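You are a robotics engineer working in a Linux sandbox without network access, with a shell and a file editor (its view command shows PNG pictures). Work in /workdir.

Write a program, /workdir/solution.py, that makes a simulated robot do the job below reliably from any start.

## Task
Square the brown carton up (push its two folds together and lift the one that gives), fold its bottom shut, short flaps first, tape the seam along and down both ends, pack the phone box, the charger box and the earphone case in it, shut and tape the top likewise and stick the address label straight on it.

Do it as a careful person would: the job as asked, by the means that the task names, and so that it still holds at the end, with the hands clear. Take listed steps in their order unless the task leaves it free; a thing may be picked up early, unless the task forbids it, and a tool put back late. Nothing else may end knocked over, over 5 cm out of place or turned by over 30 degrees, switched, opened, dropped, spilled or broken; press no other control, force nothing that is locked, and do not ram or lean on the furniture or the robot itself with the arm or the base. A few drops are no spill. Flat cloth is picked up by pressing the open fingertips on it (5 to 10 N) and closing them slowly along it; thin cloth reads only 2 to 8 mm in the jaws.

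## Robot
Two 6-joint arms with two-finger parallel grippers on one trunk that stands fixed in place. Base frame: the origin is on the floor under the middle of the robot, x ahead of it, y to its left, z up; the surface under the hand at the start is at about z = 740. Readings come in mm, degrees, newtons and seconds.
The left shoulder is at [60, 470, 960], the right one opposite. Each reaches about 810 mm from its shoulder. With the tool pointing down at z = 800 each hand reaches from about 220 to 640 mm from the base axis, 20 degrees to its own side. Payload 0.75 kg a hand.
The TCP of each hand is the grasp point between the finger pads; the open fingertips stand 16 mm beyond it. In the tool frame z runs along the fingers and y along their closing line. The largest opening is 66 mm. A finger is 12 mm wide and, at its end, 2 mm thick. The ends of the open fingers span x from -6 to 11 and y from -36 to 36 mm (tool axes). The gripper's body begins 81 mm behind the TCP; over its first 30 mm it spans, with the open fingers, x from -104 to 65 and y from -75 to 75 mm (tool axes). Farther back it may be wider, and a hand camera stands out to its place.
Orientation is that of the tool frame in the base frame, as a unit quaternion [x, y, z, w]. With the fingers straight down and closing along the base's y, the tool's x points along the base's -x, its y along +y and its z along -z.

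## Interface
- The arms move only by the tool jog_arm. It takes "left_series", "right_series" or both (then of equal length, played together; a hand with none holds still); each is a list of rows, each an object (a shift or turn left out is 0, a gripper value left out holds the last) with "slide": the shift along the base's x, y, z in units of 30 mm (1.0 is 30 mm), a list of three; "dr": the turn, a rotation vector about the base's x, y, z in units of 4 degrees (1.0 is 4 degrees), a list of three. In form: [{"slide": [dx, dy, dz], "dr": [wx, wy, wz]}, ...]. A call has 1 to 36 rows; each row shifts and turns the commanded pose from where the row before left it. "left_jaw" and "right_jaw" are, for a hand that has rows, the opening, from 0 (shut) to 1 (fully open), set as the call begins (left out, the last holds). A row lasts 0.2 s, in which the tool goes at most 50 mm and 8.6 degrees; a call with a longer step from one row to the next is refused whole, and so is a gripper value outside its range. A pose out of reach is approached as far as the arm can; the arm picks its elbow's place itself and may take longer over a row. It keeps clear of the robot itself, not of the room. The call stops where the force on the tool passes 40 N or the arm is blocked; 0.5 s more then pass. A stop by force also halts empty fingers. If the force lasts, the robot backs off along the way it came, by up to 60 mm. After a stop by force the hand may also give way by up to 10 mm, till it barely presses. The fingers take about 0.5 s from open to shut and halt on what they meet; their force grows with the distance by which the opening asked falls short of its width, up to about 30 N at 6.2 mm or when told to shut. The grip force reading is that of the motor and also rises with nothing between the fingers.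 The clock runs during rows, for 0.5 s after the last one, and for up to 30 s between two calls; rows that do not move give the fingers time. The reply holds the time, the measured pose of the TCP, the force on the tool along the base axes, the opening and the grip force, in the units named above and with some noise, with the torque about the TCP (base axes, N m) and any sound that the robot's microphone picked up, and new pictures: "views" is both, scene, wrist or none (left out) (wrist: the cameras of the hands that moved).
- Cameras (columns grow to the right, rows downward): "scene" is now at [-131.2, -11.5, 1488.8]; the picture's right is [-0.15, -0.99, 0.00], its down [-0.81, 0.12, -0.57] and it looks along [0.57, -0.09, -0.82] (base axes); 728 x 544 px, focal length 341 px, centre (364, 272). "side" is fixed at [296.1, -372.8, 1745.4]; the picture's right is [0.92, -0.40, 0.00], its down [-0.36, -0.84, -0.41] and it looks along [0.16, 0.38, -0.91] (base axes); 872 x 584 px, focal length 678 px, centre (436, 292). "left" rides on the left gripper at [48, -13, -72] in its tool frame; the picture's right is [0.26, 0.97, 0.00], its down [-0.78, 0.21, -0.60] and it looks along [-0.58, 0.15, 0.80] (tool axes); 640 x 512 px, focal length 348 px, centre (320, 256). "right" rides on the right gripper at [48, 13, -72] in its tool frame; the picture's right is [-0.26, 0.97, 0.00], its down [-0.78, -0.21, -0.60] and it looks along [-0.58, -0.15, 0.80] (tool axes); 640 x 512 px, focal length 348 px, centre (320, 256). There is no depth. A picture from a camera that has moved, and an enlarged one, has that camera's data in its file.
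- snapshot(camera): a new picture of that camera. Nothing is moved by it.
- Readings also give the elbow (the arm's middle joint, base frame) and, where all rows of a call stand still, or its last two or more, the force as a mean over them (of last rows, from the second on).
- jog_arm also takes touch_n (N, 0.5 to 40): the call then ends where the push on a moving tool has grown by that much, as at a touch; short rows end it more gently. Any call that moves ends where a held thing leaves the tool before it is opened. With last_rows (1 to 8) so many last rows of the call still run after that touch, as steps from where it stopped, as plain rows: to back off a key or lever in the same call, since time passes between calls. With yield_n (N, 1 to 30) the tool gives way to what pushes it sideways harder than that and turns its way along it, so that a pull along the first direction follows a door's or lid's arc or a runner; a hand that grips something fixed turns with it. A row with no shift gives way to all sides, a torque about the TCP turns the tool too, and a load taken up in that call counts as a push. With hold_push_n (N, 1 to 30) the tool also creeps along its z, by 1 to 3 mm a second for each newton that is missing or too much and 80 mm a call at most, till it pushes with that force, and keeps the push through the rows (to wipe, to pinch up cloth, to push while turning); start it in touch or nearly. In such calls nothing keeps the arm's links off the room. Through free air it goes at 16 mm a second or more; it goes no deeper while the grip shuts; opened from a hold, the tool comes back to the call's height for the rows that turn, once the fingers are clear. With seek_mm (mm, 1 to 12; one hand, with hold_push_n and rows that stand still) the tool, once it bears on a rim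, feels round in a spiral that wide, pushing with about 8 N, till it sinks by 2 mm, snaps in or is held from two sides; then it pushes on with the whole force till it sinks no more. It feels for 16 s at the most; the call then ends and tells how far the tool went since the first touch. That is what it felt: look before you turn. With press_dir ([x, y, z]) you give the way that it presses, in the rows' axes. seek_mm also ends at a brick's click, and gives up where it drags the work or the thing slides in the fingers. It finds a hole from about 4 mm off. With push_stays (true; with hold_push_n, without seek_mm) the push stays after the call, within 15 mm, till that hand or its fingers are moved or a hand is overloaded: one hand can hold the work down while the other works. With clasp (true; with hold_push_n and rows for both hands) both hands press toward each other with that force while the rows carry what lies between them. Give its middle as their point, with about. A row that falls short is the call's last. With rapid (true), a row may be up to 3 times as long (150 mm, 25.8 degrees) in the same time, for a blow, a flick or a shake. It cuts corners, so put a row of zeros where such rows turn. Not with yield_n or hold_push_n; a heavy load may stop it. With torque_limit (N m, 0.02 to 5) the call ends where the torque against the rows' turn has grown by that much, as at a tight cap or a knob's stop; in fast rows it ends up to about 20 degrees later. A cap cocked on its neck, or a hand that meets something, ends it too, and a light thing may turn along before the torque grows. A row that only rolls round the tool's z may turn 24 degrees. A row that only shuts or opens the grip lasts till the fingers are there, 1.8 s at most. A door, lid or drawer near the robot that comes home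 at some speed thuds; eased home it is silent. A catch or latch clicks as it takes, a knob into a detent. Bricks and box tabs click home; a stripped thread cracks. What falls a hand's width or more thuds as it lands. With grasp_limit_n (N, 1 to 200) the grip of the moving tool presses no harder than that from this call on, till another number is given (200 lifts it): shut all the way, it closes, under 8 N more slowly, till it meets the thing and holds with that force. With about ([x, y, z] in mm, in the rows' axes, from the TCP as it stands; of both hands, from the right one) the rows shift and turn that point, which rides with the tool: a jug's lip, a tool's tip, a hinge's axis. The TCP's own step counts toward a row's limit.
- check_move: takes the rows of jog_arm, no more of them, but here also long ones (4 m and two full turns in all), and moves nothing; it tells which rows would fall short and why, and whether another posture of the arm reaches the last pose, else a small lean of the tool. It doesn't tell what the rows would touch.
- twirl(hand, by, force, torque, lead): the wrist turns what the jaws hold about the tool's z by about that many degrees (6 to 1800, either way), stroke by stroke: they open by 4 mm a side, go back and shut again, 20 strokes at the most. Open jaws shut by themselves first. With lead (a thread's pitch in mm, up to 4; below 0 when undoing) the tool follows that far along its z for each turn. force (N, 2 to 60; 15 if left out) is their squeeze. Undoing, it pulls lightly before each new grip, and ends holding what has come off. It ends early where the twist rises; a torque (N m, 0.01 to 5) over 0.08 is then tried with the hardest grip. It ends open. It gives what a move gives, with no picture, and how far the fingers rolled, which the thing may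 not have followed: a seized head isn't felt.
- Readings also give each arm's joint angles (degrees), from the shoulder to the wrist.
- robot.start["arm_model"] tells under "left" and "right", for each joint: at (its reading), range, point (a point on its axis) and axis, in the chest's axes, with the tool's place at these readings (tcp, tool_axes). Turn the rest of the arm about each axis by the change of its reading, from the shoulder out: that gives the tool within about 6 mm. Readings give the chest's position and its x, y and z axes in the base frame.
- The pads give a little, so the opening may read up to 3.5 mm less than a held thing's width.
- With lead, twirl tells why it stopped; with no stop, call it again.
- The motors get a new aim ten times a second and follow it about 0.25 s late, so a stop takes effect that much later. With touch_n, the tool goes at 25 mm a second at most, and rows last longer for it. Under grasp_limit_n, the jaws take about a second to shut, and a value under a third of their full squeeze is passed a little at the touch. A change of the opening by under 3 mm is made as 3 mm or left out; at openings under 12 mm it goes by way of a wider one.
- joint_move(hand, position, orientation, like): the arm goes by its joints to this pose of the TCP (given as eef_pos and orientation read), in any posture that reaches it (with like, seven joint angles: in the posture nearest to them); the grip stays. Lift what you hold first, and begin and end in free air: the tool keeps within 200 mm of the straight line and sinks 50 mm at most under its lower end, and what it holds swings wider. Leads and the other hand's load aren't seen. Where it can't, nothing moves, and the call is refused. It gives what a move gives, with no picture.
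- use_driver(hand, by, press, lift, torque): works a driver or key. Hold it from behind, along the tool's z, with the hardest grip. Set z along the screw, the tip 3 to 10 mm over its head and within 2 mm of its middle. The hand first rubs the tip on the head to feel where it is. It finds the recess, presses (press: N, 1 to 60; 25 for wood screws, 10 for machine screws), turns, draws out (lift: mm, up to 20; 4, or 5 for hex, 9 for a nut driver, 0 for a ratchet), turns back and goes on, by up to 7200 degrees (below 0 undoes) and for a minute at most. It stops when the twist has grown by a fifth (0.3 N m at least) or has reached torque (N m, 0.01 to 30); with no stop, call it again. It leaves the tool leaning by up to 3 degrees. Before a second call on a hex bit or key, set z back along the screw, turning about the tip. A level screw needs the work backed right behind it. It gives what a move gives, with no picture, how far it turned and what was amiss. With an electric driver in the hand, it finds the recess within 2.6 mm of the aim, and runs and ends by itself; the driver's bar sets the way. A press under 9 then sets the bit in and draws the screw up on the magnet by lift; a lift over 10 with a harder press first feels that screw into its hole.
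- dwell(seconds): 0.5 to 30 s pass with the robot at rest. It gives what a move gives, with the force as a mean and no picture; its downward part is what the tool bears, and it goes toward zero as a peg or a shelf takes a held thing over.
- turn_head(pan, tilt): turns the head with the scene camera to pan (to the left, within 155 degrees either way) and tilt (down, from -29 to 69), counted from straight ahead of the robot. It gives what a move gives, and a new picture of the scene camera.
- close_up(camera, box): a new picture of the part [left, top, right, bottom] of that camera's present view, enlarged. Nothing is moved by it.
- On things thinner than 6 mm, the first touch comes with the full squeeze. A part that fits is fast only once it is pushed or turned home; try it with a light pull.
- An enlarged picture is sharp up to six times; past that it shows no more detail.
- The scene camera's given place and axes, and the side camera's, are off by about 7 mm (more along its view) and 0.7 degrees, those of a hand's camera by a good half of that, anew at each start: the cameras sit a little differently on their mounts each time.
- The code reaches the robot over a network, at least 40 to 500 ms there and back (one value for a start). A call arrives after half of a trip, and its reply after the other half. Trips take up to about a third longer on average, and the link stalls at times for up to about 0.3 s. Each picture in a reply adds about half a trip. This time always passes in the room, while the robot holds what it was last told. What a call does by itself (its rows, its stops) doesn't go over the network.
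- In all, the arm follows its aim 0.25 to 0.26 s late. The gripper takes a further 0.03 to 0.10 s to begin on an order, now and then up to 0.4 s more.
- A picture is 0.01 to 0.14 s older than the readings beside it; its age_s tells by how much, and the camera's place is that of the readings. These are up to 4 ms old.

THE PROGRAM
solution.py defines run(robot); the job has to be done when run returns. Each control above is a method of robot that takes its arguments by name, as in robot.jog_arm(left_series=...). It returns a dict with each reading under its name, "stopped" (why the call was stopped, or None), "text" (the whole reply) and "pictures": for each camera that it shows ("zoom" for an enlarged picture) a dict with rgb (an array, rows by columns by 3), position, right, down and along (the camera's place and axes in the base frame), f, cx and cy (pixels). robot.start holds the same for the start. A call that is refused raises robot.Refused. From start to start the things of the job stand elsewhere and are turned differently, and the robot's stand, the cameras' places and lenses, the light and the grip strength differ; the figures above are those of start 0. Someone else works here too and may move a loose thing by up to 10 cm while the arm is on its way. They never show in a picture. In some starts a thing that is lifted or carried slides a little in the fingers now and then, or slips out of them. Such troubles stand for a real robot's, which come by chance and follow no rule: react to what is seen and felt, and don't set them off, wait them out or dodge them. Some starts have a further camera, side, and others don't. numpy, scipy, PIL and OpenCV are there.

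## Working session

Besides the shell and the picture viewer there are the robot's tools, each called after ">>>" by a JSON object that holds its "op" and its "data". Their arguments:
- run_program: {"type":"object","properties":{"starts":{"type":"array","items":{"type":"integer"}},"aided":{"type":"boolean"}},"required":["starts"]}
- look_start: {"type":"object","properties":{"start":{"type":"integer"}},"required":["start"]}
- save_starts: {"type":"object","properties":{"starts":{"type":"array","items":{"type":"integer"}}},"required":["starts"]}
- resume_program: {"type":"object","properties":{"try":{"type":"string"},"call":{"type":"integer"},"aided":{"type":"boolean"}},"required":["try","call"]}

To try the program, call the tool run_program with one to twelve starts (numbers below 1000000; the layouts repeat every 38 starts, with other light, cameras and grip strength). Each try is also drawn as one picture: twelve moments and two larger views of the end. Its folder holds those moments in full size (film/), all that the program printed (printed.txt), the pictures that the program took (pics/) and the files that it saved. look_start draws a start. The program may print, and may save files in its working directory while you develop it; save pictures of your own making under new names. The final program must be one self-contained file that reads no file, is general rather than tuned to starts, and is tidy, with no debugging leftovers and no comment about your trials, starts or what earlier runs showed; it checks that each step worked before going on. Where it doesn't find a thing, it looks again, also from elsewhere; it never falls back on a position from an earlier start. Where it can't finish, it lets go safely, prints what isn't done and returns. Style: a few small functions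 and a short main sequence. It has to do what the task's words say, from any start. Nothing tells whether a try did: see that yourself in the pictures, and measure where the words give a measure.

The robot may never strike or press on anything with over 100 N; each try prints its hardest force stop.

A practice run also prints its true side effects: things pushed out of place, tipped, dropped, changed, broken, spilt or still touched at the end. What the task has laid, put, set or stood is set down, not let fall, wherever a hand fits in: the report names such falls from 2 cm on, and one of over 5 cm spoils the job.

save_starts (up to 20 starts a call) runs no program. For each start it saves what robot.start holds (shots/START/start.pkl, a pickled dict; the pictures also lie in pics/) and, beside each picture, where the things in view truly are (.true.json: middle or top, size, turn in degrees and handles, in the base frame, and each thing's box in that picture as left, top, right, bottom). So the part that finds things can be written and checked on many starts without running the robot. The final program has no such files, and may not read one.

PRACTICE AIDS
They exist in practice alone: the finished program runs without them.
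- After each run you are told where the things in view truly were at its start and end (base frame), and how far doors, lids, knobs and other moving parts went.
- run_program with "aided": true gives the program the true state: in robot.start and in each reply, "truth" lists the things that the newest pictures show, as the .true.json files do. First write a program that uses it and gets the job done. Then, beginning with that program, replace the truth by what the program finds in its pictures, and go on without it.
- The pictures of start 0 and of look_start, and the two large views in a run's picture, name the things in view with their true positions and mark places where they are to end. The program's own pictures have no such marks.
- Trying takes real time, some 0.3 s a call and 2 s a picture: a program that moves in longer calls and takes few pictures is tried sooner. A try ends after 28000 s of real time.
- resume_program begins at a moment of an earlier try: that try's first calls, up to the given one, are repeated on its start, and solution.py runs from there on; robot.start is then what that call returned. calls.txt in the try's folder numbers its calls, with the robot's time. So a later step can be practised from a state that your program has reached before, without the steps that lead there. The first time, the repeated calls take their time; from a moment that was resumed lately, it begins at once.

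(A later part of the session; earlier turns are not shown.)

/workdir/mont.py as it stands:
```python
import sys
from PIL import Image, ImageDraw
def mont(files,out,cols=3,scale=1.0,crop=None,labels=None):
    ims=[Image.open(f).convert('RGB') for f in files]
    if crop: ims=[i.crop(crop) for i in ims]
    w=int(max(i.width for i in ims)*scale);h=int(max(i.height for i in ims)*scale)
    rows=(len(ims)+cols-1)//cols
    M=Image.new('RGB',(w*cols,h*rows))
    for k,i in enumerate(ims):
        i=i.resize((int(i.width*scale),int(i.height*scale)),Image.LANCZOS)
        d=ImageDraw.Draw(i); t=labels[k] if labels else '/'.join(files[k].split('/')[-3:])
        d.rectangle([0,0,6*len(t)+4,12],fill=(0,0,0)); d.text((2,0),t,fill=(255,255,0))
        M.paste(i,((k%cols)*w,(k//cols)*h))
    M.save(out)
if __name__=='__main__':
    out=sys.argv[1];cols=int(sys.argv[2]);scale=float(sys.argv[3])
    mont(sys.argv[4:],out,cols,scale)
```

View /workdir/tmp/a.png

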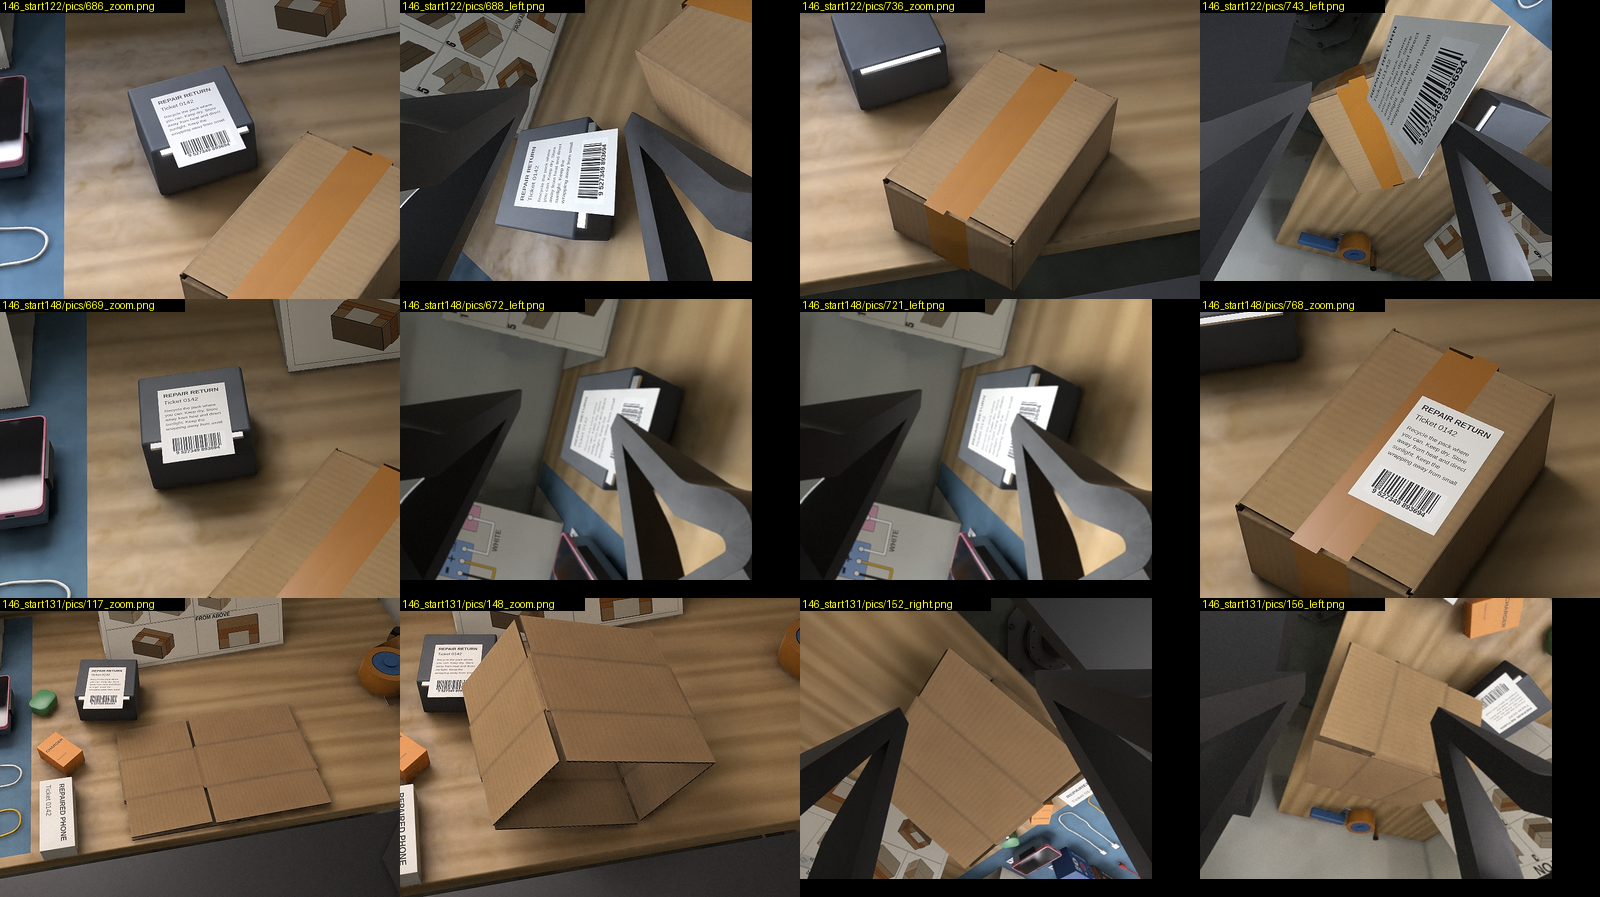

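```bash
cd /workdir; ls runs/146_start127/pics | grep png | sort -n | awk -F_ '$1>330' | tr '\n' ' '; a=runs/146_start127/pics; python3 mont.py tmp/a.png 5 0.42 $(ls $a/*.png | sort -t/ -k4 -n | awk -F/ '{split($4,x,"_"); if (x[1]>=365) print}' | head -25)
```

```text
340_zoom.png 350_zoom.png 369_zoom.png 372_right.png 377_right.png 382_zoom.png 383_zoom.png 384_zoom.png 386_right.png 389_left.png 391_zoom.png 392_zoom.png 394_right.png 398_right.png 401_right.png 408_zoom.png 409_zoom.png 410_zoom.png 412_right.png 415_left.png 417_zoom.png 418_zoom.png 420_right.png 424_right.png 429_right.png 434_zoom.png 435_zoom.png 436_zoom.png 438_right.png 441_left.png 443_zoom.png 444_zoom.png 446_right.png 450_right.png 453_right.png 459_zoom.png 460_zoom.png 461_zoom.png 463_right.png 466_left.png 468_zoom.png 469_zoom.png 471_right.png 474_right.png 478_right.png 483_zoom.png 484_zoom.png 485_zoom.png 487_right.png 490_left.png 492_zoom.png 493_zoom.png 495_right.png 498_right.png 500_right.png 506_zoom.png 507_zoom.png 508_zoom.png 510_right.png 513_left.png 515_zoom.png 516_zoom.png 518_right.png 521_right.png 526_right.png 532_zoom.png 537_zoom.png 538_zoom.png 539_zoom.png 541_right.png 544_left.png 546_zoom.png 547_zoom.png 549_left.png 552_right.png 558_zoom.png 559_zoom.png 560_zoom.png 562_right.png 565_left.png 567_zoom.png 568_zoom.png 570_left.png 573_right.png 578_zoom.png 579_zoom.png 581_zoom.png 583_right.png 586_left.png 588_zoom.png 589_zoom.png 591_left.png 594_right.png 
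```

View /workdir/tmp/a.png

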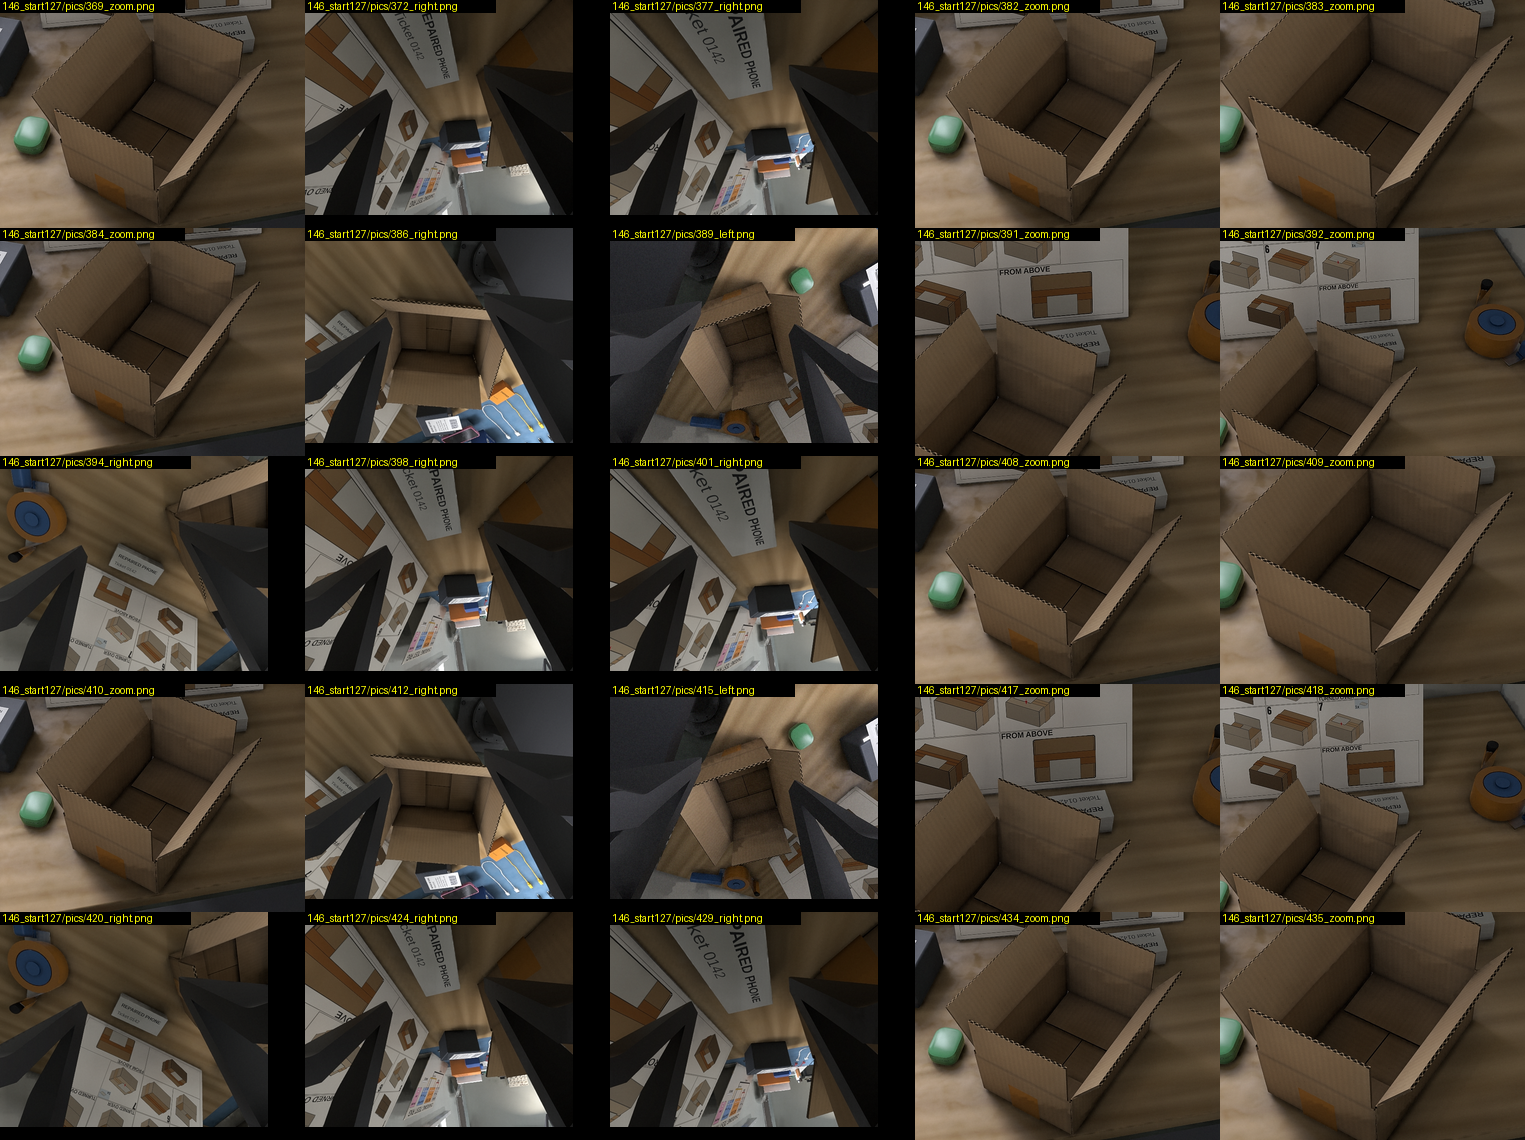

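```bash
cd /workdir && wc -l src/*.py solution.py
```

```text
   444 src/core.py
   267 src/find.py
   243 src/flaps.py
    31 src/flip.py
   256 src/goods.py
    68 src/job.py
    97 src/label.py
   206 src/scene.py
   263 src/sight.py
   177 src/square.py
   370 src/tape.py
  2440 solution.py
  4862 total
```

```bash
cd /workdir && cat src/core.py
```

```text
"""Squares a flat carton up, tapes its bottom, packs it, tapes its top and labels it.

The arms and cameras are first calibrated against each other from pictures. Things are found by matching their edges in
the pictures, and every step ends with a look at what it did. The main sequence is STEPS and run(), at the end.
Lengths are in mm, angles in degrees and forces in N.
"""
import math
from collections import namedtuple
from contextlib import suppress
from functools import cache, cached_property, lru_cache, partial
from itertools import combinations, islice, product

import cv2
import numpy as np
from scipy.spatial.transform import Rotation

X, Y, Z = np.eye(3)
ZERO = np.zeros(3)
TABLE = 740.0


class Trouble(Exception):
    """A step did not work out."""


class Dropped(Trouble):
    """What a hand held has slipped out of it."""


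# ---------------------------------------------------------------- geometry

# A place, an orientation, and the force that the hand is to exert there.
Pose = namedtuple('Pose', 'p R force', defaults=(ZERO,))
# A block on the table: the middle of its base, the way of its length, and its length, width and height.
Thing = namedtuple('Thing', 'centre along size')


def vec(*values):
    return np.array(values, float)


def norm(v):
    return math.hypot(*v)


def cross(a, b):
    return vec(a[1] * b[2] - a[2] * b[1], a[2] * b[0] - a[0] * b[2], a[0] * b[1] - a[1] * b[0])


def unit(v):
    return np.asarray(v, float) / norm(v)


def sin(degrees):
    return math.sin(math.radians(degrees))


def cos(degrees):
    return math.cos(math.radians(degrees))


def wrap(degrees, period=360):
    return (degrees + period / 2) % period - period / 2


def level(yaw):
    """The horizontal direction with this yaw."""
    return vec(cos(yaw), sin(yaw), 0)


def compass(count):
    """Horizontal directions all round."""
    angles = (np.arange(count) + 0.5) * 2 * math.pi / count
    return np.c_[np.cos(angles), np.sin(angles), 0 * angles]


def yaw_of(v):
    return math.degrees(math.atan2(v[1], v[0]))


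def at_height(p, z):
    return vec(p[0], p[1], z)


def rotation(degrees):
    return cv2.Rodrigues(np.radians(degrees))[0]


def turn(axis, degrees):
    return rotation(unit(axis) * degrees)


def turn_between(a, b):
    """Rotation vector in degrees that takes orientation a to b."""
    return np.degrees(Rotation.from_matrix(b @ a.T).as_rotvec())


def frame(z, x=None, y=None):
    """The orientation with this z axis whose x or y axis is nearest to the one given."""
    z = unit(z)
    x = unit(cross(cross(z, x) if y is None else y, z))
    return np.c_[x, cross(z, x), z]


def blend(a, b, s):
    return Pose(a.p + s * (b.p - a.p), rotation(turn_between(a.R, b.R) * s) @ a.R, a.force + s * (b.force - a.force))


def shifted(pose, shift, force=ZERO):
    return Pose(pose.p + shift, pose.R, force)


def distances(points, thing):
    """How far points are from a thing."""
    local = (points - thing.centre) @ np.c_[thing.along, cross(Z, thing.along), Z]
    beyond = np.c_[np.abs(local[:, :2]) - np.divide(thing.size[:2], 2), local[:, 2] - thing.size[2]]
    return np.linalg.norm(np.maximum(beyond, 0), axis=1) + np.minimum(beyond.max(1), 0)


# ---------------------------------------------------------------- arms

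SHOULDER = vec(60, -470, 960)       # of the right arm; the left one is its mirror image
UPPER_ARM, FOREARM, HAND, ELBOW_SET = 305.9, 300.0, 200.0, 11.31
JOINT_LOW = vec(-173, -102, 28, -176, 4, -176)      # the wrist is never taken through its stretched posture
JOINT_HIGH = vec(173, 68, 176, 176, 124, 176)
STIFFNESS = vec(1.5, 3.8, 3.4, 0.9, 1.8, 0.17) * 1000       # N mm per degree
FRICTION = vec(0.1, 0.62, 0.45, 0.2, 0.26, 0.2)             # degrees by which a moving joint trails
SAG = 7.6                                                   # N of its own weight that the arm does not make up for
FINGERTIPS = Pose(vec(0, 0, 16), np.eye(3))
# The hand as groups of balls (x, y, z in the tool frame, and radius): rail and wrist, camera, bracket; and one shut finger.
HAND_PARTS = [np.array([(x, y, -85, 16) for x in (-7, 7) for y in (-62, -31, 0, 31, 62)]
                       + [(0, 0, -122, 28), (0, 0, -160, 36), (0, 0, -200, 34)]),
              np.array([(54, 0, -82, 22), (25, 0, -95, 14)]),
              np.array([(-90, -10, -117, 24), (-90, 10, -117, 24), (-45, 0, -112, 24)])]
FINGER_BALLS = np.array([(x * (0.35 * back + 1), 0.34 * back, 16 - back, 3 + back / 25)
                         for back in (2, 20, 40, 64) for x in (-1, 0, 1)])


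class Arm:
    """Kinematics of one arm, and the aims that make its soft joints follow a path and press as asked.

    Poses are those of the working frame: the fingertips, or the part of a held thing that does the work.
    """

    def __init__(self, name):
        self.name = name
        self.side = 1 if name == 'left' else -1
        self.mirror = np.diag([1.0, -self.side, 1.0])
        self.camera = Camera(name, self)
        self.work, self.load, self.cargo = FINGERTIPS, 0.0, []
        self.force = ZERO
        self.offsets = np.zeros(6)      # true joint angles less their readings
        self.way = np.zeros(6)
        self.leads = np.array([-FRICTION, FRICTION])
        self.joints = self.goal = self.aim = self.width = self.droop = self.adrift = None

    def tcp(self, q):
        upper, fore = 90 - q[1] - ELBOW_SET, 90 - q[1] - q[2]
        wrist = (level(q[0]) * (UPPER_ARM * cos(upper) + FOREARM * cos(fore))
                 + Z * (UPPER_ARM * sin(upper) + FOREARM * sin(fore)))
        T = rotation(Z * q[0]) @ rotation(Y * -fore) @ rotation(X * q[3]) @ rotation(Y * q[4]) @ rotation(X * q[5])
        R = np.c_[-T[:, 2], T[:, 1], T[:, 0]]
        return Pose(self.mirror @ (SHOULDER + wrist + HAND * R[:, 2]), self.mirror @ R @ self.mirror)

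    def pose_at(self, q):
        p, R, _ = self.tcp(q)
        return Pose(p + R @ self.work.p, R @ self.work.R)

    @property
    def pose(self):
        """Where the working frame is."""
        return self.pose_at(self.joints)

    @property
    def target(self):
        """Where the working frame was last sent."""
        return self.pose_at(self.goal)._replace(force=self.force)

    @property
    def busy(self):
        """Whether the hand holds something, or holds it down."""
        return bool(self.load) or self.force.any()

    def hold(self, pose, weight, cargo):
        """Makes the frame of a held thing, which is at this pose, the working frame; cargo is its balls in that frame."""
        p, R, _ = self.tcp(self.joints)
        self.work, self.load, self.cargo = Pose(R.T @ (pose.p - p), R.T @ pose.R), weight, cargo

    def holding_at(self, pose):
        """The working frame's pose when the fingertips are at this one."""
        return Pose(pose.p + pose.R @ (self.work.p - FINGERTIPS.p), pose.R @ self.work.R)

    def release(self):
        self.work, self.load, self.cargo = FINGERTIPS, 0.0, []

    def posture(self, pose):
        """The joint angles that put the working frame at this pose; None if there are none."""
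        R = pose.R @ self.work.R.T
        wrist = self.mirror @ (pose.p - R @ self.work.p - HAND * R[:, 2]) - SHOULDER
        span, out = norm(wrist), norm(wrist[:2])
        if not 60 < span < UPPER_ARM + FOREARM:
            return None
        upper = math.atan2(wrist[2], out) + math.acos((UPPER_ARM ** 2 + span ** 2 - FOREARM ** 2) / (2 * UPPER_ARM * span))
        fore = math.degrees(math.atan2(wrist[2] - UPPER_ARM * math.sin(upper), out - UPPER_ARM * math.cos(upper)))
        q1, q2 = yaw_of(wrist), 90 - math.degrees(upper) - ELBOW_SET
        R = self.mirror @ R @ self.mirror
        T = rotation(Y * fore) @ rotation(Z * -q1) @ np.c_[R[:, 2], R[:, 1], -R[:, 0]]
        q = vec(q1, q2, 90 - fore - q2, yaw_of((-T[2, 0], T[1, 0])), math.degrees(math.acos(np.clip(T[0, 0], -1, 1))),
                yaw_of((T[0, 2], T[0, 1])))
        return q if np.all(q - self.offsets > JOINT_LOW) and np.all(q - self.offsets < JOINT_HIGH) else None

    def solve(self, pose, near=None):
        q = self.posture(pose)
        if q is None or near is not None and np.abs(q - near).max() > 50:
            raise Trouble(f'the {self.name} hand cannot reach {np.round(pose.p)}')
        return q

    def reaches(self, pose):
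        """Whether the arm gets there with its elbow well bent and its wrist off its limits."""
        q = self.posture(pose)
        return q is not None and q[2] > 48 and q[4] > 13 and np.abs(q[[3, 5]]).max() < 162

    def homeward(self, point):
        """The horizontal direction from a point to the shoulder."""
        return unit(at_height(self.mirror @ SHOULDER - point, 0))

    def raised(self, pose, height):
        """A pose this far above another, tipped toward the shoulder if it can't be reached otherwise."""
        axis = cross(Z, self.homeward(pose.p))
        poses = [Pose(pose.p + height * Z, turn(axis, lean) @ pose.R) for lean in range(0, 45, 4)]
        return next(filter(self.reaches, poses), poses[0])

    def hand_balls(self, pose, opening):
        """The groups of balls (middles, radii) that make up the hand at this pose, with its fingers that far apart."""
        fingers = [(FINGER_BALLS + (0, opening / 2, 0, 0)) * (1, side, 1, 1) for side in (-1, 1)]
        return [(pose.p + (part[:, :3] - self.work.p) @ self.work.R @ pose.R.T, part[:, 3]) for part in HAND_PARTS + fingers]

    def clearance(self, pose, things, opening):
        """The least room between things and the hand with what it holds."""
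        cargo = [([pose.p + pose.R @ middle], [radius]) for middle, radius in self.cargo]
        middles, radii = map(np.concatenate, zip(*self.hand_balls(pose, opening), *cargo))
        return min([(distances(middles, thing) - radii).min() for thing in things], default=math.inf)

    def limbs(self):
        """The arm as it stands, in groups of balls whose hulls hold it."""
        q, hand = self.joints, self.hand_balls(self.pose, self.width)
        elbow = self.mirror @ (SHOULDER + UPPER_ARM * (level(q[0]) * sin(q[1] + ELBOW_SET) + Z * cos(q[1] + ELBOW_SET)))
        return [(middles, radii + 3) for middles, radii in hand] + [(np.array([hand[0][0][-1], elbow]), vec(38, 55)),
                                                                   (np.array([elbow, self.mirror @ SHOULDER]), vec(55, 55))]

    def levers(self, q, point):
        """Shift in mm, per radian of each joint, of a point fixed in the tool frame."""
        places = [self.tcp(q + 0.01 * step) for step in np.vstack([np.zeros(6), np.eye(6)])]
        places = np.array([p + R @ point for p, R, _ in places])
        return (places[1:] - places[0]) / math.radians(0.01)

    def lead_to(self, q, force):
        """The aim for the next row: ahead of q by what friction, weight and the wanted force take up."""
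        step = q - self.goal
        self.way = np.clip(self.way + step / 0.08, -1, 1)
        self.goal, self.force = q, force
        torque = self.levers(q, vec(0, 0, -0.7 * HAND))[:, 2] * SAG
        if self.load or force.any():
            torque += self.levers(q, self.work.p) @ force + self.levers(q, self.work.p / 2)[:, 2] * self.load
        return self.tcp(q - self.offsets + (self.leads * [1 - self.way, 1 + self.way]).sum(0) / 2 + torque / STIFFNESS)

    def learn(self):
        """Takes from what the joints are off by, in free air, how far ahead their aims have to be."""
        error = self.goal - self.joints
        self.leads = self.leads + error * np.array([self.way < -0.5, self.way > 0.5])
        self.leads = np.clip(self.leads, -3 * FRICTION - 0.5, 3 * FRICTION + 0.5)
        self.way = np.where(np.abs(error) > 0.1, np.sign(error), self.way)

    def set_offsets(self, offsets):
        self.joints, self.goal = self.joints + offsets - self.offsets, self.goal + offsets - self.offsets
        self.offsets = offsets

    def lag(self):
        """How far the working frame is short of where it was sent."""
        return self.target.p - self.pose.p


def row_count(a, b, mm, degrees):
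    return max(1, math.ceil(max(norm(b.p - a.p) / mm, norm(turn_between(a.R, b.R)) / degrees,
                                norm(b.force - a.force) / 3) - 1e-6))


class Rig:
    """The robot, with moves along poses for one arm or both."""

    def __init__(self, robot):
        self.robot = robot
        self.left, self.right = self.arms = Arm('left'), Arm('right')
        self.head = Camera('scene')
        self.heard = []
        self.scene = Scene()
        self.read(robot.start)
        for arm in self.arms:
            self.restart(arm)
            arm.aim = Pose(arm.aim.p, frame(-Z, y=Y))

    def read(self, reply):
        for arm in self.arms:
            if arm.name + '_width' in reply:
                arm.joints = np.delete(vec(*reply[arm.name + '_joint angles']), 2) + arm.offsets
                arm.width = reply[arm.name + '_width']
        for line in reply['text'].split('\n'):
            if line.startswith('heard:'):
                self.heard += line[6:].replace(',', ' ').split()
        return reply

    def call(self, control, **arguments):
        try:
            return self.read(getattr(self.robot, control)(**arguments))
        except self.robot.Refused as refusal:
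            raise Trouble(f'{control} was refused: {refusal}')

    @staticmethod
    def restart(arm):
        """At the start and after a stop, the controller aims a little above where the arm is."""
        arm.goal, arm.aim, arm.force = arm.joints, shifted(arm.tcp(arm.joints - arm.offsets), 8 * Z), ZERO
        arm.way, arm.adrift = np.zeros(6), True

    def find_aim(self, arm):
        """Tells where the controller aims: coming home from the same side, the arm always rests equally far off that."""
        self.play({arm: [(arm.goal - back, ZERO) for back in (2, 4, 6, 4, 2, 1, 0, 0)]})
        rest = arm.tcp(arm.joints - arm.offsets)
        arm.droop = arm.droop or Pose(rest.p - arm.aim.p, rest.R @ arm.aim.R.T); pr(self.n,'aim',arm.name,rest.p-arm.droop.p-arm.aim.p,turn_between(arm.aim.R,arm.droop.R.T@rest.R))
        arm.aim, arm.adrift = Pose(rest.p - arm.droop.p, arm.droop.R.T @ rest.R), False

    def move(self, paths, speed=25, jaws=None, rest=0, **options):
        """Takes the arms along their paths, {arm: pose or poses}, in step; speed is in mm a row."""
        paths = {arm: [path] if isinstance(path, Pose) else list(path) for arm, path in paths.items()}
        here = {arm: arm.target for arm in paths}
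        tracks = {arm: [(arm.goal, arm.force)] for arm in paths}
        for i in range(max(map(len, paths.values()))):
            there = {arm: path[min(i, len(path) - 1)] for arm, path in paths.items()}
            rows = max(row_count(here[arm], there[arm], speed, min(6, 2 + speed / 5)) for arm in paths)
            for arm, track in tracks.items():
                for row in range(1, rows + 1):
                    pose = blend(here[arm], there[arm], row / rows)
                    track.append((arm.solve(pose, near=track[-1][0]), pose.force))
            here = there
        self.play({arm: track[1:] + track[-1:] * rest for arm, track in tracks.items()}, jaws, **options)

    def route(self, arm, pose, opening):
        """Joint angles, a row apart, on the lowest way to a pose that keeps the hand off the obstacles."""
        def room(q):
            return arm.clearance(arm.pose_at(q), obstacles, opening)

        end, obstacles, routes = arm.solve(pose), self.scene.obstacles(), []
        for height in (0, 40, 80, 130, 190):
            try:
                stops = [arm.goal] + [arm.solve(arm.raised(arm.pose_at(q), height)) for q in (arm.goal, end) if height] + [end]
            except Trouble:
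                break
            route = [a + (b - a) * s for a, b in zip(stops, stops[1:])
                     for s in np.linspace(0, 1, 2 + int(np.abs((b - a) / vec(4, 4, 4, 7, 7, 8)).max()))[1:]]
            routes.append((min(map(room, route)), route))
            if routes[-1][0] > min(25, room(arm.goal) - 2, room(end) - 2):
                break
        return max(routes, key=lambda route: route[0])[1]

    def swing(self, poses, jaws=None):
        """Takes the arms through free air to their poses, {arm: pose}."""
        routes = {arm: self.route(arm, pose, max(arm.width, (jaws or {}).get(arm, 0))) for arm, pose in poses.items()}
        rows = max(map(len, routes.values()))
        self.play({arm: [(route[min(row, len(route) - 1)], ZERO) for row in range(rows)] for arm, route in routes.items()}, jaws)

    def play(self, tracks, jaws=None, **options):
        """Sends rows that lead the arms through their tracks of (joint angles, force)."""
        series = {arm: [] for arm in tracks}
        for steps in zip(*tracks.values()):
            aims = {arm: arm.lead_to(*step) for arm, step in zip(tracks, steps)}
            parts = max(row_count(arm.aim, aim, 48, 8.3) for arm, aim in aims.items())
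            for arm, aim in aims.items():
                series[arm] += parts * [{'slide': list((aim.p - arm.aim.p) / 30 / parts),
                                         'dr': list(turn_between(arm.aim.R, aim.R) / 4 / parts)}]
                arm.aim = aim
        options.update({arm.name + '_jaw': float(np.clip(mm / 66, 0, 1)) for arm, mm in (jaws or {}).items()})
        for first in range(0, max(map(len, series.values())), 36):
            reply = self.call('jog_arm', **{arm.name + '_series': rows[first:first + 36]
                                            for arm, rows in series.items()}, **options)
            emptied = [arm for arm in self.arms if arm.load and arm.width < 10]
            if reply['stopped'] or emptied or 'out of reach' in reply['text']:
                for arm in self.arms if reply['stopped'] else tracks:
                    self.restart(arm)
                if emptied or 'left the tool' in (reply['stopped'] or ''):
                    for arm in self.arms:
                        arm.release()
                    raise Dropped('something slipped out of a hand')
                raise Trouble(reply['stopped'] or 'an arm was in its own way or the other one\'s')

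    def settle(self, *arms, within=1.5):
        """Corrects what the arms, in free air, are off by."""
        for _ in range(3):
            off = [arm for arm in arms if norm(arm.lag()) > within]
            if not off:
                break
            for arm in off:
                arm.learn()
            self.play({arm: [(arm.goal, arm.force)] for arm in off})

    def reach(self, paths, **options):
        self.move(paths, **options)
        self.settle(*paths)

    def feel(self, ways, most=30):
        """Edges the arms on the way they came, {arm: direction}, until each is held up; tells whether all were."""
        trails = {arm: [arm.pose.p @ way] for arm, way in ways.items()}
        for _ in range(int(most / 3)):
            self.move({arm: shifted(arm.target, 3 * ways[arm], arm.force) for arm in trails})
            for arm, trail in list(trails.items()):
                trail.append(arm.pose.p @ ways[arm])
                if len(trail) > 2 and trail[-1] - trail[-3] < 2.2:
                    del trails[arm]
            if not trails:
                return True
        return False

    def grip(self, arm, opening, **options):
        """Sets the opening in mm and gives the fingers time."""
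        self.play({arm: [(arm.goal, arm.force)] * 4}, {arm: opening}, **options)

    def retire(self, *arms):
        """Takes the hands that are not busy up and aside, out of the head's view of the table."""
        homes = {arm: Pose(vec(280, 520 * arm.side, 1060), frame(-Z, x=-X)) for arm in arms or self.arms if not arm.busy}
        away = {arm: home for arm, home in homes.items() if norm(arm.target.p - home.p) > 5}
        if away:
            self.swing(away)
        for arm in homes:
            if arm.adrift:
                self.find_aim(arm)

    def wait(self, seconds):
        parts = math.ceil(seconds / 30)
        for _ in range(parts):
            self.call('dwell', seconds=seconds / parts)


def leaning(toward, lean, x=None, y=None):
    """Fingers down, with the hand tipped toward this horizontal direction."""
    return frame(-Z * cos(lean) - toward * sin(lean), x=x, y=y)
```

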